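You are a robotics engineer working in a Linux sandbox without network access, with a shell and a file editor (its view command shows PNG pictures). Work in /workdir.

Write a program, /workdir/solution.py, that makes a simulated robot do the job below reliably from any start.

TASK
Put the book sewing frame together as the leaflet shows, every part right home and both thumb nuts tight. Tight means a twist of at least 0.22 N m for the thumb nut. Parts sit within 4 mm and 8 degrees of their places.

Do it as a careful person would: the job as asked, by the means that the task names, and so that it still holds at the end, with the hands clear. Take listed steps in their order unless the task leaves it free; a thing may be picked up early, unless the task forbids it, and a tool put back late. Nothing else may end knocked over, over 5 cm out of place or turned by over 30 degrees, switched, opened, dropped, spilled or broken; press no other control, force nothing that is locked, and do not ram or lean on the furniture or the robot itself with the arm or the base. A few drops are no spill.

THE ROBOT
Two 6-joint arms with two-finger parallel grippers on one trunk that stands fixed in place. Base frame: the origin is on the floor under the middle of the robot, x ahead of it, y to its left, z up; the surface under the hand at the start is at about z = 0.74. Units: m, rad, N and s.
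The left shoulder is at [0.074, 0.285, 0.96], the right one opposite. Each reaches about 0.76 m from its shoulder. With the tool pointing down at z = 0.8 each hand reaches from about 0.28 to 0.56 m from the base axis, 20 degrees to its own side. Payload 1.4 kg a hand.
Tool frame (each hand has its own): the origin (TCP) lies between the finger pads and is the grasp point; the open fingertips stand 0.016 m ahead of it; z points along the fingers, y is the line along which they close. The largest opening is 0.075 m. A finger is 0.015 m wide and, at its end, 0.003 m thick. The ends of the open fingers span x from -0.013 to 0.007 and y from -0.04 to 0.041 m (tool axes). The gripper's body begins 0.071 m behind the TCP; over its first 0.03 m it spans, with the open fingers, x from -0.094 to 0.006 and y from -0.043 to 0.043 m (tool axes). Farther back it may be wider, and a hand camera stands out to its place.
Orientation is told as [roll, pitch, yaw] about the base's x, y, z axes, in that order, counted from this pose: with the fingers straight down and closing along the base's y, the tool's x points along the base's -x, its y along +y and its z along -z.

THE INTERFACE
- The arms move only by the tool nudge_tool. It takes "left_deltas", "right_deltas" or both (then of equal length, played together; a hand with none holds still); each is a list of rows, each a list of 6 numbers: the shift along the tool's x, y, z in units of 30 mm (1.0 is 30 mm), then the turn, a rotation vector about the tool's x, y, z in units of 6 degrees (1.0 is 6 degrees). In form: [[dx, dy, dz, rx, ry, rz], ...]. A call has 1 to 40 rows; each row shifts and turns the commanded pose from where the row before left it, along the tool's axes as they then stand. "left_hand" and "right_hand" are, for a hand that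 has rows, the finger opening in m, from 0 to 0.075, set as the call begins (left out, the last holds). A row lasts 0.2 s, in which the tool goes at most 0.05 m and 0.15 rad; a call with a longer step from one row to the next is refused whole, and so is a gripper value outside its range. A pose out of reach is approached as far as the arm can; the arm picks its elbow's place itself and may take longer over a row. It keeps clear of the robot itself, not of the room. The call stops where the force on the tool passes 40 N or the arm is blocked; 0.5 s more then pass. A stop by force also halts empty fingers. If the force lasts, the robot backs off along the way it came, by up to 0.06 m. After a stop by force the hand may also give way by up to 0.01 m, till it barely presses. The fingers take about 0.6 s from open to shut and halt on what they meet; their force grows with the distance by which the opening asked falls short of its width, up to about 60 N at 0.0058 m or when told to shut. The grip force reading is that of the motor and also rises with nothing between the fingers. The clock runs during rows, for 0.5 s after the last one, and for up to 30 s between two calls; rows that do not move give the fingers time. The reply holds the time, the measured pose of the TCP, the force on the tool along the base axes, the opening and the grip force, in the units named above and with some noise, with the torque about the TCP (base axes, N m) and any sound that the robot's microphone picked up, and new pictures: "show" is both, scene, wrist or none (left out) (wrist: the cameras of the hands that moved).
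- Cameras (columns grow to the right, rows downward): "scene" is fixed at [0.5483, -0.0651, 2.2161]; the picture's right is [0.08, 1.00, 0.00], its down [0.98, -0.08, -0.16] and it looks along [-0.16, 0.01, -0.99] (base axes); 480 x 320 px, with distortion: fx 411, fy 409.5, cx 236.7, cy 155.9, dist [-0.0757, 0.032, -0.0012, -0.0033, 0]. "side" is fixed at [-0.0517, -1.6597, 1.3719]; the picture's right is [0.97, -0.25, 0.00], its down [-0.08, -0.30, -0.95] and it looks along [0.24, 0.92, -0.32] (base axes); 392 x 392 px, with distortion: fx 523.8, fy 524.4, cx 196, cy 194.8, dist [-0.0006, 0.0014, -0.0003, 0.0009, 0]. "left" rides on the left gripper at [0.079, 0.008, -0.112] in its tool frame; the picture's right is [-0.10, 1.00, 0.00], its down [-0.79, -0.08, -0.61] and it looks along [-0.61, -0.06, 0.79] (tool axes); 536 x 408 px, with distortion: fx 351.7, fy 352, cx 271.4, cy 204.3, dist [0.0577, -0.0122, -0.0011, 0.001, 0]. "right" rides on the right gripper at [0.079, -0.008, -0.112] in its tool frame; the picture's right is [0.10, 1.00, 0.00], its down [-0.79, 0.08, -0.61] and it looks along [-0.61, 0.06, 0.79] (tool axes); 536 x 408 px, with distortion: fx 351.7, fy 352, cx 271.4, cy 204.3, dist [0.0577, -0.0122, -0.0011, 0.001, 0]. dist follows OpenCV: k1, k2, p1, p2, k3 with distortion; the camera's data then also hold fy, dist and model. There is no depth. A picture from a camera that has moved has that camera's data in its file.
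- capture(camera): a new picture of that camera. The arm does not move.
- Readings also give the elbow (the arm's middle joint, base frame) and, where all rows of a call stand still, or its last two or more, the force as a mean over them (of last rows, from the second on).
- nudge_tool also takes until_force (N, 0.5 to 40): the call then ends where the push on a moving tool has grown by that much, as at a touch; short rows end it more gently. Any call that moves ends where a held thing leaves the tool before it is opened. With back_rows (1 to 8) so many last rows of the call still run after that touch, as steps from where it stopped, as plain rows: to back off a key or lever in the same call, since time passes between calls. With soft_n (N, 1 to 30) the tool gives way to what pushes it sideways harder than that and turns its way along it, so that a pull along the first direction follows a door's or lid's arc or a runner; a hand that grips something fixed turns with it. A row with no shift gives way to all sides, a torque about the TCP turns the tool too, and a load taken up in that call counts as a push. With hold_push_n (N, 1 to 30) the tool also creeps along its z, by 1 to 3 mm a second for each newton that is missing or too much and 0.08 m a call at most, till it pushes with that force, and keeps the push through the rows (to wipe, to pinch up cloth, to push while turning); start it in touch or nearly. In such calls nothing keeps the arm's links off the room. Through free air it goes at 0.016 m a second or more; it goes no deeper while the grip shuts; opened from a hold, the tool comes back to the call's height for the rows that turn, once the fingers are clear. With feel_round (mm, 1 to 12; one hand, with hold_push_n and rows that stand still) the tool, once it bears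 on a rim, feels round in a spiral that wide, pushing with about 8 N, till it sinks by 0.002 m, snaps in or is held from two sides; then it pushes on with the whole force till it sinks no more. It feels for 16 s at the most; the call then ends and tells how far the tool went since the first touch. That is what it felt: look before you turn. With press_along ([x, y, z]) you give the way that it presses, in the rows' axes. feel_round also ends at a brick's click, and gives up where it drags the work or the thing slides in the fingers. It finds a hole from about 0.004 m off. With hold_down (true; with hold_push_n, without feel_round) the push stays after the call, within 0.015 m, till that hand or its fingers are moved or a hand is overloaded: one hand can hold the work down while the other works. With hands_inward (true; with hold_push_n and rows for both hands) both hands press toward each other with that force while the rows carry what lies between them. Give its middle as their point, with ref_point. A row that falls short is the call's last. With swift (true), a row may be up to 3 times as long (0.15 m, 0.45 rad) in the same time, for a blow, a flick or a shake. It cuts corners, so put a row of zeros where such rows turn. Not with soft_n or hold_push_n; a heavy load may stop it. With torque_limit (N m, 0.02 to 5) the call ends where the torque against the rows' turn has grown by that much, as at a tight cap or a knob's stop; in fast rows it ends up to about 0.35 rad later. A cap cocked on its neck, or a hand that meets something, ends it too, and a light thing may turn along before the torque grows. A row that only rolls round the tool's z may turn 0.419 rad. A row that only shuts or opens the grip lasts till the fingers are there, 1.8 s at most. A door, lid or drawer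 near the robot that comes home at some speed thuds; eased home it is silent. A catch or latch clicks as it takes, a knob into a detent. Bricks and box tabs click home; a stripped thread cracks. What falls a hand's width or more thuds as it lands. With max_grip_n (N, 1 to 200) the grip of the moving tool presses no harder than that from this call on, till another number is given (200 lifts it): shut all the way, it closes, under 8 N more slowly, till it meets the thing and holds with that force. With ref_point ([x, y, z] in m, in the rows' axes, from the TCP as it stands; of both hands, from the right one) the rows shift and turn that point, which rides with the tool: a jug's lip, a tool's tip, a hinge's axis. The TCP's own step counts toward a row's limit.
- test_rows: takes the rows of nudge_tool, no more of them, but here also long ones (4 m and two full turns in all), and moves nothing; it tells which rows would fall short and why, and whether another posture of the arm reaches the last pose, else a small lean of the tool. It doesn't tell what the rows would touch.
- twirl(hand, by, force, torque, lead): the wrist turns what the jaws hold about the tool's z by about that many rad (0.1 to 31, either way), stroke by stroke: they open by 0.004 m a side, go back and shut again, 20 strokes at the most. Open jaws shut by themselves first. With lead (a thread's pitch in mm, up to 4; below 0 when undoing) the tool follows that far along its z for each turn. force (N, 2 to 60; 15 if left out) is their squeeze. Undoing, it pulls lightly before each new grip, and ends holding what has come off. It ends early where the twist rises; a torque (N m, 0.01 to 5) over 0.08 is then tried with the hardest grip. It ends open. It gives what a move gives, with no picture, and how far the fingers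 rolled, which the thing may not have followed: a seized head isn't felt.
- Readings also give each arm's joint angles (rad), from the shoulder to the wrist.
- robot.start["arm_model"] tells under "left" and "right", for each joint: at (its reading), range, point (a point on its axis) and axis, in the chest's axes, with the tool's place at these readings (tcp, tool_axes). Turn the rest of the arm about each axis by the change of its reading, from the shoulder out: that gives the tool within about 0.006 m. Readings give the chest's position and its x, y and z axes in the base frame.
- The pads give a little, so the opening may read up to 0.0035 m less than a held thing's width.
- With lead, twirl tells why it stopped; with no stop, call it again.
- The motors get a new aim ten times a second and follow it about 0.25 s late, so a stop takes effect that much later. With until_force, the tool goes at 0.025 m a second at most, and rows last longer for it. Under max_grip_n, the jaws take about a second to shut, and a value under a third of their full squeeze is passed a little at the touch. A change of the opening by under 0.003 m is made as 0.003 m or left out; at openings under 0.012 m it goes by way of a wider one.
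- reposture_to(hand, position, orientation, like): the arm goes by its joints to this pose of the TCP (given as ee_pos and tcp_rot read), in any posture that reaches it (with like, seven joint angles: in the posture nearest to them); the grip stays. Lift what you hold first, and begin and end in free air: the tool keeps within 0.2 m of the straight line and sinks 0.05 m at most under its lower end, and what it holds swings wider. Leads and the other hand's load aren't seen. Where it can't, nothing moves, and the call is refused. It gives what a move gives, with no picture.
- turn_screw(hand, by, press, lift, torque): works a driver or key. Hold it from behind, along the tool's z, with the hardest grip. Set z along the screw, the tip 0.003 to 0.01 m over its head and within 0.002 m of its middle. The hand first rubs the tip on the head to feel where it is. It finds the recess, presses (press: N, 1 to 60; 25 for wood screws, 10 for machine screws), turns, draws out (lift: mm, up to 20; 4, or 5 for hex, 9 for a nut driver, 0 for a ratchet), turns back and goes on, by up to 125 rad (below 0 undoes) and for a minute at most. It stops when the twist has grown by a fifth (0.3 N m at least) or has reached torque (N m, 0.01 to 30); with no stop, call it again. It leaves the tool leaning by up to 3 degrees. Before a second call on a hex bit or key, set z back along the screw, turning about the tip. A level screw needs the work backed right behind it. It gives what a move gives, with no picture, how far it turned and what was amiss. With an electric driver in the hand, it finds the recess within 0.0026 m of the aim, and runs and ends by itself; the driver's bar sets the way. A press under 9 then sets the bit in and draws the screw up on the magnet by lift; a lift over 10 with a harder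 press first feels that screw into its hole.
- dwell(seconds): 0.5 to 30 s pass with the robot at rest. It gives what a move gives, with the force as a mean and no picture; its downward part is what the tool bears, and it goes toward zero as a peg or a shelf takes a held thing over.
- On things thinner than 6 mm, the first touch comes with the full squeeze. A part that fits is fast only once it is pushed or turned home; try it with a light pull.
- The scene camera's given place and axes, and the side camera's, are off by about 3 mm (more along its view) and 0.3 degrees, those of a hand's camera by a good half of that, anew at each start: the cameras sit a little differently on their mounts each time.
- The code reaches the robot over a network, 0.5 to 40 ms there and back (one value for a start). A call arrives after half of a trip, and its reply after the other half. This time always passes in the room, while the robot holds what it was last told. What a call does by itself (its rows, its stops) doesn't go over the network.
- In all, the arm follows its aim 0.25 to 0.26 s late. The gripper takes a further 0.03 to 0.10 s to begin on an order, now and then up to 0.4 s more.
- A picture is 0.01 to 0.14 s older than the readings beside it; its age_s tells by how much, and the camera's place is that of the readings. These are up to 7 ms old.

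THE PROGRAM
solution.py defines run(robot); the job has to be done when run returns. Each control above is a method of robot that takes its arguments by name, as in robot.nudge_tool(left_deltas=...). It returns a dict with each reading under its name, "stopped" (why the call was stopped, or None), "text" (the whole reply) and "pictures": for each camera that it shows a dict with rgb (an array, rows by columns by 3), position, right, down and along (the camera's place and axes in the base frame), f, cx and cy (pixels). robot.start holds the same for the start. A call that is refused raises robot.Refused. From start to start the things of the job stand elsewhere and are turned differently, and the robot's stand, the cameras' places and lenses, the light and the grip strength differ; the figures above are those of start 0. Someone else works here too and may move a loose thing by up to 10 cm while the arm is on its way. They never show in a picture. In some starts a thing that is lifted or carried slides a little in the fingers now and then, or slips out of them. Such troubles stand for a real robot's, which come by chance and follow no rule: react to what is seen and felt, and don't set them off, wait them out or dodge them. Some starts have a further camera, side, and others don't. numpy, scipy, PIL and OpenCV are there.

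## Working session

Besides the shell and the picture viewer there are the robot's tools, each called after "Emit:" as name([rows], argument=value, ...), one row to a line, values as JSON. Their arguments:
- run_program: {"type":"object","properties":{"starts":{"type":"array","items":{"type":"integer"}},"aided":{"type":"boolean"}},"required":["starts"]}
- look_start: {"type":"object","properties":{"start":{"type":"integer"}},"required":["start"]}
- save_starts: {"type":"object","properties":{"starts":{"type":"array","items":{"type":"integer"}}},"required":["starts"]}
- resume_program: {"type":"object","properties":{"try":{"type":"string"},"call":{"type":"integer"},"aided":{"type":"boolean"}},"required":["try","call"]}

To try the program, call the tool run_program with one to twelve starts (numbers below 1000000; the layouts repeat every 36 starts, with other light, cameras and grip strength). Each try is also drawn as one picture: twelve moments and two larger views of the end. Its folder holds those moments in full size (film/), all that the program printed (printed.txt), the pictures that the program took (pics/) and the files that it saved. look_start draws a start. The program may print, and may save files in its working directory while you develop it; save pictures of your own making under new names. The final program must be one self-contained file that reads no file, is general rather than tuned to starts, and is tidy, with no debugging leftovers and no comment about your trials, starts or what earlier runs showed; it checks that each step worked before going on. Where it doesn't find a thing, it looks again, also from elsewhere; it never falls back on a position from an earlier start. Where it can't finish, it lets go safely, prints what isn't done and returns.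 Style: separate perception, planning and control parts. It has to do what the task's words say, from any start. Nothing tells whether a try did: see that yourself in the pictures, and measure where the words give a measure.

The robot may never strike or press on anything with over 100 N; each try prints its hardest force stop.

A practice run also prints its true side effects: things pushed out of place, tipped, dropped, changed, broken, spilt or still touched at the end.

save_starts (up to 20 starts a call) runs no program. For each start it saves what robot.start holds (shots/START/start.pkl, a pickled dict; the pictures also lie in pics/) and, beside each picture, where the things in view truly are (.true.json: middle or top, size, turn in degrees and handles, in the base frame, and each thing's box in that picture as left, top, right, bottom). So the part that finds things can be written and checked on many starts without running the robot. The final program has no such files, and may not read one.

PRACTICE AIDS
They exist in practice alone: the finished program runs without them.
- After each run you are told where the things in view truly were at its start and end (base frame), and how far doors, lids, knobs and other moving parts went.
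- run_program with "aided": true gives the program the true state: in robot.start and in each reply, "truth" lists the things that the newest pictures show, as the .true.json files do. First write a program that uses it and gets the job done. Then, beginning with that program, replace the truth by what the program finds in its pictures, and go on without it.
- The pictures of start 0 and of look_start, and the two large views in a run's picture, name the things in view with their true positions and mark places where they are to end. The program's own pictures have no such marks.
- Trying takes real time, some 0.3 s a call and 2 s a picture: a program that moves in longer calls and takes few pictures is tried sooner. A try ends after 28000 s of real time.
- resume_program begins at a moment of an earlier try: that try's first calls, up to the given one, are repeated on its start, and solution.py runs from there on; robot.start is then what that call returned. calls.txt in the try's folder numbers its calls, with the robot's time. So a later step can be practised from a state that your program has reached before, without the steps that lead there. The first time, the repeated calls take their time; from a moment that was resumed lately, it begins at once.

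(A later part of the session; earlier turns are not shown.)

Emit:
run_program(starts=[72,74,83,86,88,89,92,93,97,100,102,103], aided=true)

```text
start 72: the program ran to its end; ended at 1397 s after 888 calls; force stops 0; side effects: none; picture: runs/035_start72/film.png
truly, at the start (base frame, m): frame bed middle [0.442, -0.095, 0.753], turned -86.0 degrees; tape anchor middle [0.372, 0.309, 0.773], turned -106.0 degrees; tape hanger middle [0.265, 0.285, 0.747], turned 130.0 degrees; tape anchor middle [0.356, 0.252, 0.773], turned -106.0 degrees; tape hanger middle [0.214, 0.211, 0.747], turned 85.0 degrees; tape anchor middle [0.331, -0.401, 0.773], turned -102.0 degrees; tape hanger middle [0.51, -0.385, 0.747], turned 166.0 degrees; tape anchor middle [0.344, -0.342, 0.773], turned -102.0 degrees; tape hanger middle [0.327, -0.184, 0.747], turned 2.0 degrees; upright middle [0.461, 0.349, 0.84], turned -106.0 degrees; height collar middle [0.391, 0.368, 0.778], turned -106.0 degrees; upright middle [0.392, -0.477, 0.84], turned -102.0 degrees; height collar middle [0.32, -0.462, 0.778], turned -102.0 degrees; crossbar middle [0.258, -0.063, 0.748], turned -89.0 degrees; thumb nut middle [0.312, 0.136, 0.749], turned 53.0 degrees; thumb nut middle [0.505, -0.3, 0.749], turned 89.0 degrees
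truly, at the end (base frame, m): frame bed middle [0.442, -0.095, 0.753], turned -86.0 degrees; tape anchor middle [0.397, -0.016, 0.771], turned -86.0 degrees; tape hanger middle [0.397, -0.016, 0.898], turned 94.0 degrees; tape anchor middle [0.4, -0.07, 0.771], turned -86.0 degrees; tape hanger middle [0.4, -0.07, 0.898], turned 93.0 degrees; tape anchor middle [0.406, -0.179, 0.771], turned -86.0 degrees; tape hanger middle [0.407, -0.179, 0.898], turned 94.0 degrees; tape anchor middle [0.403, -0.125, 0.771], turned -86.0 degrees; tape hanger middle [0.403, -0.124, 0.898], turned 95.0 degrees; upright middle [0.394, 0.035, 0.838], turned -179.0 degrees; height collar middle [0.394, 0.034, 0.886], turned -168.0 degrees; upright middle [0.41, -0.229, 0.838], turned -89.0 degrees; height collar middle [0.41, -0.229, 0.886], turned -134.0 degrees; crossbar middle [0.402, -0.097, 0.904], turned -86.0 degrees; thumb nut middle [0.394, 0.035, 0.921], turned 108.0 degrees; thumb nut middle [0.41, -0.229, 0.921], turned 86.0 degrees

start 74: the program ran to its end; ended at 1343 s after 993 calls; force stops 0; side effects: frame crossbar is still touched; picture: runs/035_start74/film.png
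truly, at the start (base frame, m): frame bed middle [0.493, -0.007, 0.753], turned -85.0 degrees; tape anchor middle [0.435, 0.315, 0.773], turned -90.0 degrees; tape hanger middle [0.652, 0.327, 0.747], turned 36.0 degrees; tape anchor middle [0.435, 0.255, 0.773], turned -90.0 degrees; tape hanger middle [0.599, 0.22, 0.747], turned -78.0 degrees; tape anchor middle [0.44, -0.363, 0.773], turned -94.0 degrees; tape hanger middle [0.703, -0.413, 0.747], turned 153.0 degrees; tape anchor middle [0.444, -0.303, 0.773], turned -94.0 degrees; tape hanger middle [0.587, -0.251, 0.747], turned 62.0 degrees; upright middle [0.51, 0.377, 0.84], turned -90.0 degrees; height collar middle [0.437, 0.377, 0.778], turned -90.0 degrees; upright middle [0.51, -0.43, 0.84], turned -94.0 degrees; height collar middle [0.437, -0.425, 0.778], turned -94.0 degrees; crossbar middle [0.315, -0.001, 0.748], turned -74.0 degrees; thumb nut middle [0.348, 0.236, 0.749], turned -171.0 degrees; thumb nut middle [0.307, -0.288, 0.749], turned 22.0 degrees
truly, at the end (base frame, m): frame bed middle [0.437, -0.013, 0.753], turned -87.0 degrees; tape anchor middle [0.393, 0.066, 0.771], turned -87.0 degrees; tape hanger middle [0.369, 0.347, 0.747], turned 32.0 degrees; tape anchor middle [0.395, 0.012, 0.771], turned -87.0 degrees; tape hanger middle [0.316, 0.278, 0.747], turned -26.0 degrees; tape anchor middle [0.4, -0.097, 0.771], turned -87.0 degrees; tape hanger middle [0.36, -0.251, 0.747], turned -21.0 degrees; tape anchor middle [0.397, -0.043, 0.771], turned -87.0 degrees; tape hanger middle [0.327, -0.507, 0.747], turned -3.0 degrees; upright middle [0.391, 0.116, 0.838], turned -87.0 degrees; height collar middle [0.39, 0.116, 0.886], turned -48.0 degrees; upright middle [0.403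, -0.147, 0.838], turned -87.0 degrees; height collar middle [0.402, -0.148, 0.886], turned 25.0 degrees; crossbar middle [0.391, 0.039, 0.959], turned -87.0 degrees; thumb nut middle [0.348, 0.236, 0.749], turned -171.0 degrees; thumb nut middle [0.307, -0.288, 0.749], turned 22.0 degrees

start 83: the program ran to its end; ended at 1459 s after 908 calls; force stops 0; side effects: none; picture: runs/035_start83/film.png
truly, at the start (base frame, m): frame bed middle [0.557, 0.083, 0.753], turned -93.0 degrees; tape anchor middle [0.524, 0.446, 0.773], turned -121.0 degrees; tape hanger middle [0.383, 0.307, 0.747], turned -75.0 degrees; tape anchor middle [0.493, 0.395, 0.773], turned -121.0 degrees; tape hanger middle [0.409, 0.163, 0.747], turned 14.0 degrees; tape anchor middle [0.466, -0.272, 0.773], turned -80.0 degrees; tape hanger middle [0.438, -0.09, 0.747], turned 169.0 degrees; tape anchor middle [0.456, -0.213, 0.773], turned -80.0 degrees; tape hanger middle [0.326, -0.112, 0.747], turned -79.0 degrees; upright middle [0.62, 0.461, 0.84], turned -121.0 degrees; height collar middle [0.557, 0.499, 0.778], turned -121.0 degrees; upright middle [0.55, -0.321, 0.84], turned -80.0 degrees; height collar middle [0.478, -0.333, 0.778], turned -80.0 degrees; crossbar middle [0.33, 0.098, 0.748], turned -77.0 degrees; thumb nut middle [0.403, 0.385, 0.749], turned -26.0 degrees; thumb nut middle [0.438, -0.002, 0.749], turned 179.0 degrees
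truly, at the end (base frame, m): frame bed middle [0.439, 0.087, 0.753], turned -90.0 degrees; tape anchor middle [0.399, 0.168, 0.771], turned -90.0 degrees; tape hanger middle [0.399, 0.168, 0.898], turned 92.0 degrees; tape anchor middle [0.4, 0.114, 0.771], turned -90.0 degrees; tape hanger middle [0.399, 0.114, 0.898], turned 90.0 degrees; tape anchor middle [0.399, 0.005, 0.771], turned -90.0 degrees; tape hanger middle [0.4, 0.06, 0.898], turned 91.0 degrees; tape anchor middle [0.4, 0.059, 0.771], turned -90.0 degrees; tape hanger middle [0.399, 0.006, 0.898], turned 90.0 degrees; upright middle [0.399, 0.219, 0.838], turned 178.0 degrees; height collar middle [0.399, 0.219, 0.886], turned 177.0 degrees; upright middle [0.4, -0.045, 0.838], turned -3.0 degrees; height collar middle [0.4, -0.045, 0.886], turned -3.0 degrees; crossbar middle [0.4, 0.087, 0.904], turned -90.0 degrees; thumb nut middle [0.399, 0.219, 0.921], turned -33.0 degrees; thumb nut middle [0.4, -0.045, 0.921], turned 148.0 degrees

start 86: the program ran to its end; ended at 1657 s after 1062 calls; force stops 0; side effects: none; picture: runs/035_start86/film.png
truly, at the start (base frame, m): frame bed middle [0.512, 0.049, 0.753], turned -63.0 degrees; tape anchor middle [0.499, 0.365, 0.773], turned -95.0 degrees; tape hanger middle [0.378, 0.39, 0.747], turned 168.0 degrees; tape anchor middle [0.494, 0.305, 0.773], turned -95.0 degrees; tape hanger middle [0.711, 0.456, 0.747], turned -10.0 degrees; tape anchor middle [0.465, -0.246, 0.773], turned -99.0 degrees; tape hanger middle [0.718, -0.296, 0.747], turned 173.0 degrees; tape anchor middle [0.475, -0.187, 0.773], turned -99.0 degrees; tape hanger middle [0.65, -0.205, 0.747], turned 3.0 degrees; upright middle [0.579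, 0.42, 0.84], turned -95.0 degrees; height collar middle [0.506, 0.426, 0.778], turned -95.0 degrees; upright middle [0.529, -0.319, 0.84], turned -99.0 degrees; height collar middle [0.457, -0.307, 0.778], turned -99.0 degrees; crossbar middle [0.333, -0.012, 0.748], turned -90.0 degrees; thumb nut middle [0.654, 0.346, 0.749], turned -25.0 degrees; thumb nut middle [0.375, -0.237, 0.749], turned -1.0 degrees
truly, at the end (base frame, m): frame bed middle [0.457, 0.058, 0.753], turned -68.0 degrees; tape anchor middle [0.389, 0.118, 0.771], turned -68.0 degrees; tape hanger middle [0.41, 0.068, 0.898], turned 113.0 degrees; tape anchor middle [0.41, 0.068, 0.771], turned -68.0 degrees; tape hanger middle [0.389, 0.117, 0.898], turned 112.0 degrees; tape anchor middle [0.451, -0.033, 0.771], turned -68.0 degrees; tape hanger middle [0.452, -0.033, 0.898], turned -68.0 degrees; tape anchor middle [0.43, 0.017, 0.771], turned -68.0 degrees; tape hanger middle [0.431, 0.017, 0.898], turned 111.0 degrees; upright middle [0.37, 0.164, 0.838], turned -160.0 degrees; height collar middle [0.371, 0.164, 0.886], turned -116.0 degrees; upright middle [0.47, -0.079, 0.838], turned -70.0 degrees; height collar middle [0.471, -0.079, 0.886], turned -47.0 degrees; crossbar middle [0.42, 0.042, 0.904], turned -67.0 degrees; thumb nut middle [0.37, 0.164, 0.921], turned -77.0 degrees; thumb nut middle [0.47, -0.079, 0.921], turned 62.0 degrees

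start 88: the program ran to its end; ended at 1805 s after 843 calls; force stops 0; side effects: none; picture: runs/035_start88/film.png
truly, at the start (base frame, m): frame bed middle [0.473, -0.008, 0.753], turned -90.0 degrees; tape anchor middle [0.374, 0.345, 0.773], turned -90.0 degrees; tape hanger middle [0.58, 0.213, 0.747], turned -14.0 degrees; tape anchor middle [0.375, 0.285, 0.773], turned -90.0 degrees; tape hanger middle [0.485, 0.203, 0.747], turned -101.0 degrees; tape anchor middle [0.392, -0.343, 0.773], turned -57.0 degrees; tape hanger middle [0.258, -0.248, 0.747], turned 57.0 degrees; tape anchor middle [0.359, -0.293, 0.773], turned -57.0 degrees; tape hanger middle [0.384, -0.235, 0.768], turned 63.0 degrees; upright middle [0.449, 0.407, 0.84], turned -90.0 degrees; height collar middle [0.376, 0.407, 0.778], turned -90.0 degrees; upright middle [0.488, -0.354, 0.84], turned -57.0 degrees; height collar middle [0.427, -0.394, 0.778], turned -57.0 degrees; crossbar middle [0.322, 0.033, 0.748], turned -91.0 degrees; thumb nut middle [0.266, 0.2, 0.749], turned 179.0 degrees; thumb nut middle [0.258, -0.172, 0.749], turned -91.0 degrees
truly, at the end (base frame, m): frame bed middle [0.473, -0.008, 0.753], turned -90.0 degrees; tape anchor middle [0.432, 0.073, 0.771], turned -90.0 degrees; tape hanger middle [0.58, 0.213, 0.747], turned -14.0 degrees; tape anchor middle [0.433, 0.019, 0.771], turned -89.0 degrees; tape hanger middle [0.251, 0.072, 0.747], turned 151.0 degrees; tape anchor middle [0.434, -0.09, 0.771], turned -90.0 degrees; tape hanger middle [0.258, -0.248, 0.747], turned 57.0 degrees; tape anchor middle [0.433, -0.036, 0.771], turned -90.0 degrees; tape hanger middle [0.383, -0.235, 0.768], turned 63.0 degrees; upright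 middle [0.432, 0.124, 0.838], turned 92.0 degrees; height collar middle [0.431, 0.124, 0.886], turned -90.0 degrees; upright middle [0.434, -0.14, 0.838], turned 1.0 degrees; height collar middle [0.433, -0.141, 0.886], turned 92.0 degrees; crossbar middle [0.323, 0.034, 0.754], turned -101.0 degrees; thumb nut middle [0.266, 0.2, 0.749], turned 179.0 degrees; thumb nut middle [0.258, -0.172, 0.749], turned -91.0 degrees

start 89: the program ran to its end; ended at 1713 s after 1125 calls; force stops 0; side effects: none; picture: runs/035_start89/film.png
truly, at the start (base frame, m): frame bed middle [0.525, 0.072, 0.753], turned 98.0 degrees; tape anchor middle [0.485, 0.365, 0.773], turned -90.0 degrees; tape hanger middle [0.688, 0.304, 0.747], turned 16.0 degrees; tape anchor middle [0.485, 0.305, 0.773], turned -90.0 degrees; tape hanger middle [0.375, 0.135, 0.747], turned 108.0 degrees; tape anchor middle [0.5, -0.296, 0.773], turned -88.0 degrees; tape hanger middle [0.649, -0.177, 0.747], turned -25.0 degrees; tape anchor middle [0.498, -0.236, 0.773], turned -88.0 degrees; tape hanger middle [0.423, -0.339, 0.747], turned 16.0 degrees; upright middle [0.56, 0.427, 0.84], turned -90.0 degrees; height collar middle [0.487, 0.427, 0.778], turned -90.0 degrees; upright middle [0.578, -0.355, 0.84], turned -88.0 degrees; height collar middle [0.505, -0.357, 0.778], turned -88.0 degrees; crossbar middle [0.329, 0.116, 0.748], turned 88.0 degrees; thumb nut middle [0.418, 0.322, 0.749], turned -93.0 degrees; thumb nut middle [0.424, -0.231, 0.749], turned 103.0 degrees
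truly, at the end (base frame, m): frame bed middle [0.428, 0.013, 0.753], turned 98.0 degrees; tape anchor middle [0.456, 0.1, 0.771], turned -82.0 degrees; tape hanger middle [0.455, 0.099, 0.898], turned 99.0 degrees; tape anchor middle [0.464, 0.045, 0.771], turned -82.0 degrees; tape hanger middle [0.463, 0.045, 0.898], turned 98.0 degrees; tape anchor middle [0.479, -0.062, 0.771], turned -82.0 degrees; tape hanger middle [0.47, -0.008, 0.898], turned 98.0 degrees; tape anchor middle [0.471, -0.008, 0.771], turned -82.0 degrees; tape hanger middle [0.478, -0.062, 0.898], turned 98.0 degrees; upright middle [0.449, 0.15, 0.838], turned -175.0 degrees; height collar middle [0.449, 0.15, 0.886], turned -88.0 degrees; upright middle [0.486, -0.112, 0.838], turned -85.0 degrees; height collar middle [0.486, -0.112, 0.886], turned -87.0 degrees; crossbar middle [0.467, 0.019, 0.904], turned 98.0 degrees; thumb nut middle [0.449, 0.15, 0.921], turned -92.0 degrees; thumb nut middle [0.486, -0.112, 0.921], turned 69.0 degrees

start 92: the program ran to its end; ended at 1474 s after 899 calls; force stops 0; side effects: none; picture: runs/035_start92/film.png
truly, at the start (base frame, m): frame bed middle [0.602, 0.004, 0.753], turned -83.0 degrees; tape anchor middle [0.465, 0.326, 0.773], turned -86.0 degrees; tape hanger middle [0.671, 0.369, 0.747], turned -129.0 degrees; tape anchor middle [0.47, 0.267, 0.773], turned -86.0 degrees; tape hanger middle [0.426, 0.178, 0.747], turned 172.0 degrees; tape anchor middle [0.45, -0.337, 0.773], turned -78.0 degrees; tape hanger middle [0.337, -0.088, 0.747], turned 81.0 degrees; tape anchor middle [0.438, -0.279, 0.773], turned -78.0 degrees; tape hanger middle [0.672, -0.227, 0.747], turned 6.0 degrees; upright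 middle [0.535, 0.394, 0.84], turned -86.0 degrees; height collar middle [0.463, 0.388, 0.778], turned -86.0 degrees; upright middle [0.536, -0.383, 0.84], turned -78.0 degrees; height collar middle [0.464, -0.398, 0.778], turned -78.0 degrees; crossbar middle [0.423, -0.023, 0.748], turned 96.0 degrees; thumb nut middle [0.368, 0.334, 0.749], turned -59.0 degrees; thumb nut middle [0.362, -0.242, 0.749], turned 93.0 degrees
truly, at the end (base frame, m): frame bed middle [0.454, 0.025, 0.753], turned -86.0 degrees; tape anchor middle [0.408, 0.103, 0.771], turned -86.0 degrees; tape hanger middle [0.367, 0.448, 0.747], turned 1.0 degrees; tape anchor middle [0.412, 0.05, 0.771], turned -86.0 degrees; tape hanger middle [0.366, 0.244, 0.747], turned 133.0 degrees; tape anchor middle [0.419, -0.059, 0.771], turned -86.0 degrees; tape hanger middle [0.337, -0.155, 0.747], turned -165.0 degrees; tape anchor middle [0.416, -0.004, 0.771], turned -84.0 degrees; tape hanger middle [0.695, -0.228, 0.747], turned -1.0 degrees; upright middle [0.405, 0.154, 0.838], turned -89.0 degrees; height collar middle [0.406, 0.154, 0.886], turned -22.0 degrees; upright middle [0.423, -0.11, 0.838], turned -89.0 degrees; height collar middle [0.422, -0.109, 0.886], turned -87.0 degrees; crossbar middle [0.414, 0.022, 0.904], turned 94.0 degrees; thumb nut middle [0.405, 0.154, 0.921], turned -161.0 degrees; thumb nut middle [0.423, -0.11, 0.921], turned 129.0 degrees

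start 93: the program ran to its end; ended at 1354 s after 838 calls; force stops 0; side effects: none; picture: runs/035_start93/film.png
truly, at the start (base frame, m): frame bed middle [0.53, 0.064, 0.753], turned -102.0 degrees; tape anchor middle [0.551, 0.356, 0.773], turned -78.0 degrees; tape hanger middle [0.445, 0.294, 0.747], turned 93.0 degrees; tape anchor middle [0.563, 0.297, 0.773], turned -78.0 degrees; tape hanger middle [0.364, 0.203, 0.747], turned -26.0 degrees; tape anchor middle [0.428, -0.257, 0.773], turned -93.0 degrees; tape hanger middle [0.583, -0.272, 0.747], turned -73.0 degrees; tape anchor middle [0.431, -0.197, 0.773], turned -93.0 degrees; tape hanger middle [0.34, -0.368, 0.747], turned 76.0 degrees; upright middle [0.612, 0.432, 0.84], turned -78.0 degrees; height collar middle [0.541, 0.417, 0.778], turned -78.0 degrees; upright middle [0.499, -0.323, 0.84], turned -93.0 degrees; height collar middle [0.426, -0.319, 0.778], turned -93.0 degrees; crossbar middle [0.361, -0.023, 0.748], turned -92.0 degrees; thumb nut middle [0.347, 0.407, 0.749], turned 150.0 degrees; thumb nut middle [0.325, -0.264, 0.749], turned 69.0 degrees
truly, at the end (base frame, m): frame bed middle [0.441, 0.042, 0.753], turned -98.0 degrees; tape anchor middle [0.411, 0.128, 0.771], turned -98.0 degrees; tape hanger middle [0.411, 0.128, 0.898], turned 83.0 degrees; tape anchor middle [0.405, 0.074, 0.771], turned -98.0 degrees; tape hanger middle [0.404, 0.073, 0.898], turned 82.0 degrees; tape anchor middle [0.39, -0.033, 0.771], turned -97.0 degrees; tape hanger middle [0.397, 0.02, 0.898], turned 84.0 degrees; tape anchor middle [0.397, 0.02, 0.771], turned -98.0 degrees; tape hanger middle [0.39, -0.034, 0.898], turned 84.0 degrees; upright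 middle [0.418, 0.178, 0.838], turned -100.0 degrees; height collar middle [0.419, 0.179, 0.886], turned -102.0 degrees; upright middle [0.384, -0.083, 0.838], turned -101.0 degrees; height collar middle [0.384, -0.084, 0.886], turned -10.0 degrees; crossbar middle [0.401, 0.047, 0.904], turned -97.0 degrees; thumb nut middle [0.418, 0.178, 0.921], turned 29.0 degrees; thumb nut middle [0.384, -0.083, 0.921], turned -170.0 degrees

start 97: the program ran to its end; ended at 1581 s after 937 calls; force stops 0; side effects: none; picture: runs/035_start97/film.png
truly, at the start (base frame, m): frame bed middle [0.434, -0.04, 0.753], turned 90.0 degrees; tape anchor middle [0.336, 0.278, 0.773], turned -71.0 degrees; tape hanger middle [0.196, 0.356, 0.747], turned 130.0 degrees; tape anchor middle [0.355, 0.222, 0.773], turned -71.0 degrees; tape hanger middle [0.41, 0.497, 0.747], turned 56.0 degrees; tape anchor middle [0.31, -0.361, 0.773], turned -88.0 degrees; tape hanger middle [0.201, -0.27, 0.747], turned 51.0 degrees; tape anchor middle [0.308, -0.302, 0.773], turned -88.0 degrees; tape hanger middle [0.521, -0.398, 0.747], turned -153.0 degrees; upright middle [0.387, 0.361, 0.84], turned -71.0 degrees; height collar middle [0.317, 0.338, 0.778], turned -71.0 degrees; upright middle [0.388, -0.42, 0.84], turned -88.0 degrees; height collar middle [0.315, -0.423, 0.778], turned -88.0 degrees; crossbar middle [0.259, -0.044, 0.748], turned -88.0 degrees; thumb nut middle [0.239, 0.218, 0.749], turned -5.0 degrees; thumb nut middle [0.477, -0.297, 0.749], turned 49.0 degrees
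truly, at the end (base frame, m): frame bed middle [0.346, -0.04, 0.753], turned 92.0 degrees; tape anchor middle [0.384, 0.043, 0.771], turned -88.0 degrees; tape hanger middle [0.386, -0.011, 0.898], turned 92.0 degrees; tape anchor middle [0.385, -0.012, 0.771], turned -88.0 degrees; tape hanger middle [0.384, 0.043, 0.898], turned 91.0 degrees; tape anchor middle [0.388, -0.12, 0.771], turned -88.0 degrees; tape hanger middle [0.387, -0.066, 0.898], turned 92.0 degrees; tape anchor middle [0.387, -0.066, 0.771], turned -88.0 degrees; tape hanger middle [0.389, -0.119, 0.898], turned 92.0 degrees; upright middle [0.382, 0.093, 0.838], turned -91.0 degrees; height collar middle [0.383, 0.093, 0.886], turned -46.0 degrees; upright middle [0.39, -0.171, 0.838], turned -91.0 degrees; height collar middle [0.39, -0.17, 0.886], turned -115.0 degrees; crossbar middle [0.386, -0.039, 0.904], turned -88.0 degrees; thumb nut middle [0.382, 0.093, 0.921], turned -52.0 degrees; thumb nut middle [0.39, -0.171, 0.921], turned 18.0 degrees

start 100: the program ran to its end; ended at 1646 s after 1025 calls; force stops 0; side effects: none; picture: runs/035_start100/film.png
truly, at the start (base frame, m): frame bed middle [0.595, 0.027, 0.753], turned -103.0 degrees; tape anchor middle [0.495, 0.32, 0.773], turned -93.0 degrees; tape hanger middle [0.562, 0.481, 0.747], turned 24.0 degrees; tape anchor middle [0.492, 0.26, 0.773], turned -93.0 degrees; tape hanger middle [0.693, 0.329, 0.747], turned -176.0 degrees; tape anchor middle [0.44, -0.375, 0.773], turned -68.0 degrees; tape hanger middle [0.556, -0.346, 0.747], turned -154.0 degrees; tape anchor middle [0.418, -0.32, 0.773], turned -68.0 degrees; tape hanger middle [0.33, -0.203, 0.747], turned -11.0 degrees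; upright middle [0.572, 0.378, 0.84], turned -93.0 degrees; height collar middle [0.499, 0.381, 0.778], turned -93.0 degrees; upright middle [0.533, -0.405, 0.84], turned -68.0 degrees; height collar middle [0.465, -0.432, 0.778], turned -68.0 degrees; crossbar middle [0.442, -0.063, 0.748], turned -91.0 degrees; thumb nut middle [0.424, 0.369, 0.749], turned 143.0 degrees; thumb nut middle [0.372, -0.036, 0.749], turned -62.0 degrees
truly, at the end (base frame, m): frame bed middle [0.451, 0.004, 0.753], turned -99.0 degrees; tape anchor middle [0.424, 0.091, 0.771], turned -99.0 degrees; tape hanger middle [0.424, 0.091, 0.898], turned 82.0 degrees; tape anchor middle [0.416, 0.037, 0.771], turned -99.0 degrees; tape hanger middle [0.416, 0.037, 0.898], turned -100.0 degrees; tape hanger middle [0.399, -0.07, 0.898], turned 80.0 degrees; tape hanger middle [0.407, -0.017, 0.898], turned 82.0 degrees; upright middle [0.432, 0.141, 0.838], turned -102.0 degrees; height collar middle [0.433, 0.141, 0.886], turned -57.0 degrees; upright middle [0.39, -0.12, 0.838], turned -12.0 degrees; height collar middle [0.391, -0.12, 0.886], turned -102.0 degrees; crossbar middle [0.412, 0.01, 0.904], turned -99.0 degrees; thumb nut middle [0.432, 0.141, 0.921], turned 168.0 degrees; thumb nut middle [0.39, -0.12, 0.921], turned -86.0 degrees

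start 102: the program ran to its end; ended at 1901 s after 1059 calls; force stops 0; side effects: none; picture: runs/035_start102/film.png
truly, at the start (base frame, m): frame bed middle [0.471, 0.045, 0.753], turned -96.0 degrees; tape anchor middle [0.309, 0.389, 0.773], turned -100.0 degrees; tape hanger middle [0.318, 0.06, 0.747], turned -33.0 degrees; tape anchor middle [0.298, 0.33, 0.773], turned -100.0 degrees; tape hanger middle [0.458, 0.295, 0.747], turned 90.0 degrees; tape anchor middle [0.378, -0.261, 0.773], turned -89.0 degrees; tape hanger middle [0.344, -0.172, 0.768], turned -150.0 degrees; tape anchor middle [0.376, -0.201, 0.773], turned -89.0 degrees; tape hanger middle [0.442, -0.15, 0.747], turned 81.0 degrees; upright middle [0.394, 0.437, 0.84], turned -100.0 degrees; height collar middle [0.322, 0.45, 0.778], turned -100.0 degrees; upright middle [0.454, -0.321, 0.84], turned -89.0 degrees; height collar middle [0.381, -0.323, 0.778], turned -89.0 degrees; crossbar middle [0.248, 0.069, 0.748], turned 85.0 degrees; thumb nut middle [0.335, 0.166, 0.749], turned 51.0 degrees; thumb nut middle [0.277, -0.174, 0.749], turned 60.0 degrees
truly, at the end (base frame, m): frame bed middle [0.471, 0.045, 0.753], turned -96.0 degrees; tape anchor middle [0.439, 0.131, 0.771], turned -96.0 degrees; tape hanger middle [0.318, 0.06, 0.747], turned -33.0 degrees; tape anchor middle [0.434, 0.077, 0.771], turned -96.0 degrees; tape hanger middle [0.366, 0.222, 0.747], turned 155.0 degrees; tape anchor middle [0.422, -0.031, 0.771], turned -96.0 degrees; tape hanger middle [0.422, -0.032, 0.898], turned -95.0 degrees; tape anchor middle [0.428, 0.022, 0.771], turned -97.0 degrees; tape hanger middle [0.346, -0.363, 0.761], turned -20.0 degrees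; upright middle [0.445, 0.181, 0.838], turned 172.0 degrees; height collar middle [0.445, 0.181, 0.886], turned -168.0 degrees; upright middle [0.417, -0.082, 0.838], turned 81.0 degrees; height collar middle [0.417, -0.082, 0.886], turned -32.0 degrees; crossbar middle [0.431, 0.049, 0.904], turned 84.0 degrees; thumb nut middle [0.445, 0.181, 0.921], turned 12.0 degrees; thumb nut middle [0.417, -0.082, 0.921], turned 77.0 degrees

start 103: the program ran to its end; ended at 1555 s after 908 calls; force stops 0; side effects: none; picture: runs/035_start103/film.png
truly, at the start (base frame, m): frame bed middle [0.595, -0.002, 0.753], turned -107.0 degrees; tape anchor middle [0.423, 0.331, 0.773], turned -68.0 degrees; tape hanger middle [0.687, 0.252, 0.747], turned 160.0 degrees; tape anchor middle [0.446, 0.275, 0.773], turned -68.0 degrees; tape hanger middle [0.519, 0.241, 0.749], turned -102.0 degrees; tape anchor middle [0.506, -0.31, 0.773], turned -95.0 degrees; tape hanger middle [0.35, -0.143, 0.747], turned -39.0 degrees; tape anchor middle [0.512, -0.25, 0.773], turned -95.0 degrees; tape hanger middle [0.427, -0.409, 0.747], turned 135.0 degrees; upright middle [0.468, 0.417, 0.84], turned -68.0 degrees; height collar middle [0.401, 0.389, 0.778], turned -68.0 degrees; upright middle [0.575, -0.378, 0.84], turned -95.0 degrees; height collar middle [0.502, -0.372, 0.778], turned -95.0 degrees; crossbar middle [0.406, -0.017, 0.748], turned 90.0 degrees; thumb nut middle [0.37, 0.196, 0.749], turned 83.0 degrees; thumb nut middle [0.349, -0.247, 0.749], turned -9.0 degrees
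truly, at the end (base frame, m): frame bed middle [0.418, -0.026, 0.753], turned -92.0 degrees; tape anchor middle [0.381, 0.057, 0.771], turned -92.0 degrees; tape hanger middle [0.381, 0.057, 0.898], turned 88.0 degrees; tape anchor middle [0.378, 0.002, 0.771], turned -92.0 degrees; tape hanger middle [0.379, 0.003, 0.898], turned -91.0 degrees; tape anchor middle [0.374, -0.106, 0.771], turned -92.0 degrees; tape hanger middle [0.377, -0.052, 0.898], turned 87.0 degrees; tape anchor middle [0.376, -0.052, 0.771], turned -92.0 degrees; tape hanger middle [0.375, -0.105, 0.898], turned 89.0 degrees; upright middle [0.382, 0.107, 0.838], turned 86.0 degrees; height collar middle [0.383, 0.108, 0.886], turned 175.0 degrees; upright middle [0.373, -0.157, 0.838], turned -95.0 degrees; height collar middle [0.373, -0.156, 0.886], turned -50.0 degrees; crossbar middle [0.378, -0.024, 0.904], turned 88.0 degrees; thumb nut middle [0.382, 0.107, 0.921], turned -9.0 degrees; thumb nut middle [0.373, -0.157, 0.921], turned 101.0 degrees
```

```bash
cd /workdir; for r in runs/035*; do echo "== $r $(tail -1 $r/log.txt)"; grep -h '!!\|FAILED\|CRASH' $r/log.txt | sed "s/\['persist', //; s/the //g; s/SETBACK //; s/'//g" | cut -c5-150 | head -24; done
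```

```text
== runs/035_start100 = end c1025 t1646 real 2242 cpu 144
== runs/035_start102 = end c1059 t1901 real 2332 cpu 214
 c58 p17 hanger is not where it was [move_aside, put_down]
 c128 p40 a hanger cannot be found [recover, find_missing]
 c855 p202 hanger is not where it was [fit, take, pick, grasp, reach_for]
 c888 p212 hanger is not where it was [fit, take, pick, grasp, reach_for]
 c929 p224 hanger is not where it was [fit, take, move_aside, pick, grasp, reach_for]
 c963 p234 hanger is not where it was [fit, take, move_aside, pick, grasp, reach_for]
 c974 p237 hanger is not where it was [fit, take, pick, grasp, reach_for]
ILED a hanger cannot be found
== runs/035_start103 = end c908 t1555 real 2121 cpu 132
== runs/035_start72 = end c888 t1397 real 2056 cpu 123
 c286 p91 collar is not where it was [fit, take, pick, grasp, reach_for]
== runs/035_start74 = end c993 t1343 real 1872 cpu 148
 119 nudge_tool [stopped in row 5 (right hand): held thing left tool; commanded pose is now measured one]
 c119 p36 right arm stopped: stopped in row 5 (right hand): held thing left tool; commanded pose is now measured one [move_aside, put_down, go, tr
 203 nudge_tool [heard: thud, stopped in row 35 (left hand): held thing left tool; commanded pose is now measured one]
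 c203 p55 left arm stopped: stopped in row 35 (left hand): held thing left tool; commanded pose is now measured one [move_aside, put_down, go, tra
 221 nudge_tool [stopped in row 6 (left hand): held thing left tool; commanded pose is now measured one]
 c221 p58 left arm stopped: stopped in row 6 (left hand): held thing left tool; commanded pose is now measured one [move_aside, pick, line, follow
 c559 p151 crossbar lies otherwise than it seemed [fit, take, pick, grasp, reach_for]
 c739 p192 crossbar does not go in [fit, insert, find_way_in]
 c918 p229 crossbar sticks on its way in [fit, insert, slide_home]
 c941 p232 crossbar sticks on its way in [fit, insert, slide_home]
 c972 p236 crossbar sticks on its way in [fit, insert, slide_home]
ILED crossbar sticks on its way in
== runs/035_start83 = end c908 t1459 real 2024 cpu 120
 547 nudge_tool [stopped in row 34 (left hand): held thing left tool; commanded pose is now measured one]
 c547 p144 left arm stopped: stopped in row 34 (left hand): held thing left tool; commanded pose is now measured one [tighten, screw, follow]
 776 nudge_tool [stopped in row 8 (right hand): held thing left tool; commanded pose is now measured one]
 c776 p184 right arm stopped: stopped in row 8 (right hand): held thing left tool; commanded pose is now measured one [fit, take, pick, line, foll
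== runs/035_start86 = end c1062 t1657 real 2258 cpu 156
== runs/035_start88 = end c843 t1806 real 1640 cpu 130
 c323 p94 collar is not where it was [fit, take, pick, grasp, reach_for]
 438 nudge_tool [stopped in row 5 (right hand): held thing left tool; commanded pose is now measured one]
 c438 p124 right arm stopped: stopped in row 5 (right hand): held thing left tool; commanded pose is now measured one [fit, insert, go, travel, fo
 c517 p146 a crossbar cannot be found [recover, find_missing]
 c606 p171 a crossbar cannot be found [recover, find_missing]
 c686 p194 a crossbar cannot be found [recover, find_missing]
 c760 p215 a crossbar cannot be found [recover, find_missing]
ILED a crossbar cannot be found
== runs/035_start89 = end c1125 t1713 real 2318 cpu 154
 c524 p142 nut is not where it was [fit, take, pick, grasp, reach_for]
== runs/035_start92 = end c899 t1474 real 1962 cpu 121
 c76 p22 fingers missed their part [move_aside, pick, grasp, squeeze]
 c90 p24 fingers missed their part [move_aside, pick, grasp, squeeze]
 c94 p25 hanger lies otherwise than it seemed [move_aside, pick, grasp, reach_for]
 c848 p188 hanger cannot be taken where it lies [fit, take]
 c852 p189 hanger cannot be taken where it lies [fit, take]
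 c863 p193 hanger cannot be taken where it lies [fit, take]
 c874 p197 hanger cannot be taken where it lies [fit, take]
 c885 p201 hanger cannot be taken where it lies [fit, take]
ILED hanger cannot be taken where it lies
== runs/035_start93 = end c838 t1354 real 1931 cpu 108
== runs/035_start97 = end c937 t1581 real 2118 cpu 139
 c100 p34 a hanger cannot be found [survey, find_missing]
```

```bash
cd /workdir; cat dev/l.sh; grep -n '^= step' runs/035_start74/log.txt | tail -3; awk '/step 1[0-9] fit crossbar/{f=1} f' runs/035_start74/log.txt | grep -v 'anchor\|stand\|hanger\| nut\|collar' | cut -c1-150 | head -130
```

```text
#!/bin/bash
# l.sh RUN [from step] [extra regexp]: log without the routine sightings
awk -v s="= step ${2:-1} " 'index($0,s){f=1} f' /workdir/runs/$1/log.txt | grep -E "^=|^  [>!]|miss|\* |False${3:+|$3}" | cut -c1-${W:-150}
632:= step 10 fit collar@132 c489 t760 real 929
697:= step 11 fit collar@-132 c521 t809 real 988
752:= step 12 fit crossbar@0 c554 t855 real 1044
= step 12 fit crossbar@0 c554 t855 real 1044
  > pick c554 p150 crossbar[318 -49 748] right w0.028 risk 0 askew 0 cost 0.4 endtilt 0.52
    p151r bed True 0.89/86 [-0.8 -0.2  1.1] [0.  0.2 0.2] err [1.2 0.6 0. ] tilt 0/0 yaw -88/-87.0
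    p151r crossbar True 0.17>0.81/147 [-27.    2.9   0.2] [-0.1  0.1  0.6] err [  5.4 -52.6   0. ] tilt 0/0 yaw -86/-86.0
  !! SETBACK c559 p151 the crossbar lies otherwise than it seemed ['fit', 'take', 'pick', 'grasp', 'reach_for']
  > pick c559 p151 crossbar[319 -22 748] left w0.028 risk 0 askew 0 cost 0.4 endtilt 0.60
    p152l bed True 0.93/92 [ 1.5 -0.3  1.8] [-0.  -0.5  0. ] err [1.2 0.6 0. ] tilt 0/0 yaw -88/-87.0
    p152l crossbar True 0.58>0.59/160 [ 0.9 -0.2  0.2] [-0.1 -0.1  0.1] err [  5.4 -52.6   0. ] tilt 0/0 yaw -86/-86.0
    p153l bed True 0.84/77 [ 0.7 -0.9  0.1] [ 0.  -0.1 -0.1] err [1.2 0.6 0. ] tilt 0/0 yaw -88/-87.0
    p153l crossbar True 0.60>0.62/161 [ 0.3 -0.2  0.1] [-0. -0.  0.] err [  5.4 -52.6   0. ] tilt 0/0 yaw -86/-86.0
    shut 0.0274 60.2
    p154l bed True 0.85/94 [ 0.7 -0.   1. ] [ 0.1 -0.2 -0. ] err [1.2 0.6 0. ] tilt 0/0 yaw -88/-87.0
    p154l* crossbar True 0.55>0.55/132 [ 0.1 -0.1  0.2] [ 0.4 -0.  -0.2] err [  5.2 -52.7  -0.2] tilt 0/0 yaw -86/-86.0
    p154l upright True 0.77/27 [0.  0.1 0.1] [-0.  0.  0.] err [0.3 0.7 0. ] tilt 0/0 yaw -88/-87.0
  > insert c572 p154 left bed[438 -12 753] [  0 -40 156]
    p155l bed True 1.00/20 [ 0.5 -0.5  0.2] [-0.1 -0.1  0.1] err [1.2 0.6 0. ] tilt 0/0 yaw -88/-87.0
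    p155l* crossbar True 0.53>0.53/136 [-0.1 -0.  -0. ] [ 0.1  0.  -0. ] err [  4.7 -51.7  -1.1] tilt 1/1 yaw -87/-87.0
    p156l bed True 0.99/24 [1.2 0.6 0.9] [ 0.1 -0.2 -0. ] err [1.1 0.6 0. ] tilt 0/0 yaw -88/-87.0
    p156l* crossbar True 0.53>0.54/137 [-0.2  0.1  0.1] [ 0.2  0.  -0. ] err [  4.4 -51.9   0.1] tilt 1/1 yaw -88/-87.0
    landing [0.3 0.4 0. ] h 4.8
   miss [0.3 0.4 0. ]
    p157l bed True 1.00/25 [ 1.2 -0.3  0.5] [-0.1 -0.2  0. ] err [1.1 0.6 0. ] tilt 0/0 yaw -88/-87.0
    p157l* crossbar True 0.52>0.53/136 [-0.1  0.1  0. ] [0.1 0.3 0. ] err [  3.8 -52.3  -0.1] tilt 1/2 yaw -87/-87.0
    landing [-0.1 -0.   0. ] h 5.6
   miss [-0.1 -0.   0. ]
    p158l bed True 1.00/22 [0.8 0.1 0.4] [ 0.  -0.2  0. ] err [1.1 0.6 0. ] tilt 0/0 yaw -88/-87.0
    p158l* crossbar True 0.53>0.53/136 [-0.1  0.   0. ] [0.1 0.3 0. ] err [  4.3 -52.1  -0. ] tilt 1/1 yaw -88/-87.0
  > call_onlooker c595 p158
    p159r* crossbar True 0.65>0.65/106 [0.7 1.  1.5] [0.2 0.2 0. ] err [  4.6 -53.   -0.8] tilt 1/1 yaw -88/-87.0
    p159r upright True 0.76/68 [-0.9 -0.   1. ] [0.  0.1 0. ] err [1.2 1.1 0.1] tilt 0/0 yaw -88/-88.0
    p160l bed True 0.60/22 [-0.2 -0.3 -0.5] [-0.1  0.   0. ] err [1.1 0.6 0. ] tilt 0/0 yaw -88/-87.0
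    p160l* crossbar True 0.53>0.54/135 [-0.5  0.  -0.1] [ 0.   0.1 -0. ] err [  4.7 -52.6  -0.9] tilt 1/1 yaw -88/-87.0
    landing [ 0.3 -0.2  0.1] h 6.1
   miss [ 0.3 -0.2  0.1]
    p161r* crossbar True 0.59>0.57/118 [-5.1  2.2 -1. ] [ 0.4  1.1 -0.5] err [  5.7 -52.4  -0.2] tilt 1/2 yaw -88/-87.0
    p161r upright True 0.51>0.73/72 [0.2 0.9 0. ] [-0.4 -0.6  0. ] err [2.5 2.1 0.1] tilt 1/0 yaw -88/-88.0
    p162l bed True 1.00/21 [1.  0.3 0.4] [ 0.1 -0.2  0.1] err [1.1 0.6 0. ] tilt 0/0 yaw -88/-87.0
    p162l* crossbar True 0.58>0.58/134 [-0.2 -0.   0. ] [0. 0. 0.] err [  5.6 -51.9  -0.4] tilt 1/2 yaw -88/-87.0
    landing [-0.2  0.4 -0. ] h 5.0
   miss [-0.2  0.4 -0. ]
    p163r* crossbar True 0.61>0.61/116 [0.2 0.8 0.1] [ 0.   0.4 -0. ] err [  5.  -52.9   1.6] tilt 1/1 yaw -88/-87.0
    p163r upright True 0.66>0.75/68 [0.2 0.8 0. ] [-0.2 -0.7 -0. ] err [2.8 2.5 0.1] tilt 1/0 yaw -88/-88.0
    p164l bed True 1.00/19 [ 0.4 -0.3  0.1] [-0.1 -0.1 -0. ] err [1.1 0.6 0. ] tilt 0/0 yaw -88/-87.0
    p164l* crossbar True 0.57>0.57/134 [ 0.1 -0.  -0.1] [-0.  -0.2  0. ] err [  5.1 -52.5   0.5] tilt 1/1 yaw -88/-87.0
    landing [-0.4 -0.2 -0.2] h 5.9
   miss [-0.4 -0.2 -0.2]
    p165r* crossbar True 0.63>0.62/110 [1.2 0.7 1.3] [ 0.1  1.6 -0.2] err [  5.7 -52.1   1.7] tilt 1/1 yaw -88/-88.0
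    p165r upright True 0.24>0.71/69 [0.4 1.1 0. ] [-0.4 -1.4 -0. ] err [4.2 4.5 0.1] tilt 2/0 yaw -88/-88.0
    p166l bed True 0.99/18 [1.4 1.  0.7] [ 0.2 -0.3  0.1] err [1.2 0.6 0. ] tilt 0/0 yaw -88/-87.0
    p166l* crossbar True 0.65>0.66/118 [ 0.1 -0.  -0.3] [0.  0.  0.1] err [  5.6 -51.5   1.3] tilt 1/1 yaw -88/-88.0
    landing [-0.2 -0.1  0.2] h 6.5
   miss [-0.2 -0.1  0.2]
    p167r* crossbar True 0.64>0.66/107 [1.3 0.8 1.9] [ 0.2  0.7 -0.1] err [  7.2 -52.4   1.6] tilt 1/1 yaw -87/-87.0
    p167r upright True 0.69>0.78/68 [0.2 0.9 0. ] [-0.1 -0.8 -0. ] err [5.5 4.9 0.1] tilt 3/0 yaw -88/-88.0
    p168l bed True 0.99/18 [1.4 0.9 0.6] [ 0.2 -0.3  0.1] err [1.2 0.6 0. ] tilt 0/0 yaw -88/-87.0
    p168l* crossbar True 0.64>0.65/117 [ 0.3 -0.  -0.7] [ 0. -0.  0.] err [  7.1 -51.7   1.2] tilt 1/1 yaw -87/-87.0
    landing [ 0.   0.5 -0.4] h 5.7
   miss [ 0.   0.5 -0.4]
    p169r* crossbar True 0.63>0.63/103 [0.5 0.8 1.5] [ 0.2  2.5 -0.1] err [  6.4 -51.6   1.9] tilt 3/3 yaw -88/-88.0
    p169r upright True 0.45>0.75/67 [0.3 1.  0. ] [-0.3 -1.1 -0. ] err [6.7 6.3 0. ] tilt 4/0 yaw -88/-88.0
    p170l bed True 0.99/19 [1.1 0.6 0.5] [ 0.1 -0.3  0.1] err [1.2 0.6 0. ] tilt 0/0 yaw -88/-87.0
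    p170l* crossbar True 0.56>0.56/114 [ 0.8 -0.1 -0.6] [ 0.1 -0.1  0. ] err [  6.3 -50.9   0.5] tilt 3/3 yaw -88/-88.0
    landing [ 0.3 -0.6  0.1] h 4.6
   miss [ 0.3 -0.6  0.1]
    p171r* crossbar True 0.64>0.66/100 [1.2 0.5 1.7] [ 0.2  2.5 -0.2] err [  6.8 -50.5   2. ] tilt 2/2 yaw -88/-87.0
    p171r upright True 0.70>0.75/63 [0.  0.8 0. ] [ 0.  -0.4 -0. ] err [6.9 6.5 0. ] tilt 4/0 yaw -88/-88.0
    p172l* crossbar True 0.52>0.52/112 [ 0.9 -0.1 -0.2] [-0.1 -0.4  0.1] err [  6.8 -50.3   1.8] tilt 2/2 yaw -88/-87.0
    landing [ 0.8  0.3 -0.2] h 5.4
    p173r* crossbar True 0.71>0.73/94 [0.9 0.7 2.2] [ 0.2  2.8 -0.3] err [  7.2 -51.2   0.6] tilt 4/5 yaw -88/-88.0
    p173r upright True 0.70>0.75/58 [0. 1. 0.] [ 0.3 -0.2 -0. ] err [7.  7.5 0.1] tilt 4/1 yaw -88/-88.0
    p174l* crossbar False 0.49>0.49/99 [ 0.8 -0.1 -0.2] [-0.2 -0.2  0.1] err [  7.2 -50.9   0.4] tilt 4/5 yaw -88/-88.0
   miss [ 0.8  0.3 -0.2]
    p175r* crossbar True 0.66>0.67/90 [ 2.2 -0.3  0.9] [ 0.1  0.2 -0.1] err [  6.5 -51.3   2. ] tilt 4/4 yaw -88/-88.0
    p175r upright True 0.62>0.73/64 [0.1 0.4 0. ] [-0.4 -0.6 -0. ] err [6.8 7.5 0.1] tilt 4/0 yaw -87/-88.0
    p176l* crossbar False 0.48>0.58/81 [ 0.5 -0.1 -0.5] [-0.2 -0.2  0.1] err [  6.4 -51.2   1. ] tilt 4/4 yaw -88/-88.0
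  > call_onlooker c665 p176
    p177r* crossbar True 0.71>0.77/135 [ 5.7  0.6 -1.4] [-0.6  0.3  0.2] err [  6.2 -49.7  -1. ] tilt 4/4 yaw -88/-88.0
    p177r upright True 0.29>0.72/68 [-1.  -0.2 -0. ] [ 1.5  4.9 -0. ] err [4.7 1.1 0.3] tilt 1/0 yaw -88/-88.0
    p178l* crossbar False 0.49>0.50/95 [ 1.8 -0.1  1.2] [-0.2  0.2 -0. ] err [  6.2 -49.7  -1. ] tilt 4/4 yaw -88/-88.0
    landing [-1.2 -1.1 -0.4] h 7.0
   miss [-1.2 -1.1 -0.4]
    p179r* crossbar True 0.75>0.77/138 [ 2.3 -0.5  1.3] [-0.8  2.9  0.7] err [  5.4 -50.    0.6] tilt 2/2 yaw -88/-88.0
    p179r upright True 0.12>0.70/68 [-1.1 -1.   0. ] [-0.3 -1.3 -0. ] err [4.4 4.4 0.3] tilt 1/0 yaw -88/-88.0
    p180l* crossbar False 0.49>0.50/87 [ 1.9 -0.2  0.9] [-0.2  0.1 -0.1] err [  5.4 -49.9   0.5] tilt 2/2 yaw -88/-88.0
    landing [-0.6  0.2  0. ] h 3.1
   miss [-0.6  0.2  0. ]
    p181r* crossbar True 0.77/129 [0.1 0.7 1.3] [-0.2  0.6  0.1] err [  6.  -49.8   2. ] tilt 2/1 yaw -88/-87.0
    p181r upright True 0.64>0.71/68 [-1. -1.  0.] [-0.9 -0.4  0.1] err [5.3 6.1 0.4] tilt 1/0 yaw -88/-88.0
    p182l* crossbar True 0.50>0.54/86 [ 1.9 -0.2  0.3] [-0.2 -0.1 -0.1] err [  5.9 -49.9   2.1] tilt 2/1 yaw -88/-87.0
    landing [-0.2 -0.2 -0. ] h 4.7
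   miss [-0.2 -0.2 -0. ]
    p183r* crossbar True 0.78/126 [ 0.5 -0.   1.4] [-0.2  1.4  0.1] err [  5.3 -50.6   1.4] tilt 3/2 yaw -87/-87.0
    p183r upright True 0.64>0.68/70 [-1.1 -0.9  0. ] [-0.7 -0.   0. ] err [5.6 7.  0.3] tilt 2/0 yaw -88/-88.0
    p184l* crossbar False 0.47>0.49/82 [ 1.6 -0.2 -0.3] [-0.2 -0.2 -0. ] err [  5.2 -50.6   1.4] tilt 2/2 yaw -87/-87.0
    landing [ 0.5  0.1 -0.2] h 4.1
   miss [ 0.5  0.1 -0.2]
    p185r* crossbar True 0.79/121 [-0.3  0.2  1.7] [-0.1  0.6  0.1] err [  5.4 -49.8   4.2] tilt 0/1 yaw -88/-88.0
    p185r upright True 0.68>0.74/69 [-0.8 -0.9  0.1] [-0.8 -0.3 -0.2] err [5.8 7.6 0.3] tilt 2/0 yaw -88/-88.0
    p186l* crossbar False 0.46>0.52/78 [-0.7 -0.2 -1. ] [-0.2 -0.2 -0.1] err [  4.5 -49.8   4.1] tilt 1/1 yaw -88/-88.0
    landing [ 0.1 -0.6  0.3] h 4.4
   miss [ 0.1 -0.6  0.3]
    p187r* crossbar True 0.81/120 [0.1 0.3 1.3] [-0.1  0.1  0.1] err [  5.3 -50.4   4.9] tilt 1/1 yaw -87/-87.0
    p187r upright True 0.58>0.69/69 [-0.9 -0.9  0.1] [-1.  -0.4 -0.1] err [6.6 9.4 0.2] tilt 3/0 yaw -88/-88.0
    p188l* crossbar False 0.41>0.53/77 [-0.3 -0.2 -1.5] [-0.2 -0.1 -0.1] err [  5.2 -50.4   4.9] tilt 1/1 yaw -87/-87.0
    landing [ 0.2  0.6 -0.3] h 4.9
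   miss [ 0.2  0.6 -0.3]
    p189r* crossbar True 0.82/118 [-0.6  0.2  1. ] [-0.1  0.3  0.1] err [  4.4 -49.8   5.1] tilt 0/0 yaw -88/-88.0
    p189r upright True 0.72>0.74/70 [-0.6 -0.5  0. ] [-0.5 -0.1 -0. ] err [6.7 9.8 0.2] tilt 3/0 yaw -88/-88.0
    p190l* crossbar False 0.40>0.53/75 [ 0.  -0.2 -1.9] [-0.2 -0.4 -0.1] err [  4.4 -49.8   4.1] tilt 0/0 yaw -88/-88.0
    landing [0.4 0.4 0.4] h 5.4
   miss [0.4 0.4 0.4]
    p191r* crossbar True 0.82/118 [-0.2  0.2  0.9] [-0.1  0.1  0.1] err [  5.9 -49.3   5.7] tilt 1/1 yaw -87/-87.0
    p191r upright True 0.70>0.70/69 [-0.4 -0.4  0.1] [-0.5 -0.6 -0.9] err [ 7.2 11.4  0.2] tilt 4/0 yaw -88/-88.0
    p192l* crossbar False 0.31>0.51/73 [-0.2 -0.3 -2.3] [-0.2 -0.4 -0.2] err [  5.9 -49.3   4.7] tilt 1/1 yaw -87/-87.0
  !! SETBACK c739 p192 the crossbar does not go in ['fit', 'insert', 'find_way_in']
    shut 0.0274 60.6
  > put_down c740 p192 left [460 495 740]
    p193l* crossbar True 0.52>0.66/55 [-26.7  -0.5  -2.6] [-1.  -0.4 -0.2] err [53.4 -1.   0.4] tilt 1/2 yaw -2/-2.0
    p194l crossbar True 0.85/144 [ 1.6  0.7 -1.4] [-0.   0.5  0.5] err [55.3  0.7  0. ] tilt 0/0 yaw -1/-1.0
  > pick c750 p194 crossbar[461 497 748] left w0.028 risk 0 askew 0 cost 0.8 endtilt 0.80
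    p195l crossbar True 0.74>0.74/179 [ 1.2  0.  -0.6] [ 0.   0.2 -0. ] err [55.9  0.6  0. ] tilt 0/0 yaw -1/-1.0
    p196l crossbar True 0.86/153 [ 0.  -0.7 -0.3] [-0.   0.1 -0.2] err [55.8  0.4  0. ] tilt 0/0 yaw -1/-1.0
    shut 0.0275 59.4
    p197l* crossbar True 0.69>0.69/115 [-0.6  0.1  0. ] [-0.   0.1  0.3] err [55.5  0.4 -0.8] tilt 1/1 yaw -1/-1.0
  > insert c760 p197 left bed[438 -12 753] [  0 -40 156]
    p198l* crossbar False 0.50>0.50/115 [-0.1  0.   0. ] [ 0.2  0.  -0. ] err [  5.  -50.2  -0.3] tilt 1/1 yaw -87/-87.0
    p199l* crossbar False 0.48>0.50/112 [-0.2  0.1  0.1] [ 0.2  0.  -0. ] err [  4.9 -51.3  -0.3] tilt 1/1 yaw -87/-87.0
    landing [-0.2 -0.3 -0.1] h 4.3
   miss [-0.2 -0.3 -0.1]
    p200l* crossbar True 0.50>0.50/113 [-0.2  0.  -0.1] [ 0.2  0.3 -0.1] err [  4.2 -51.5   0.5] tilt 1/1 yaw -88/-88.0
```

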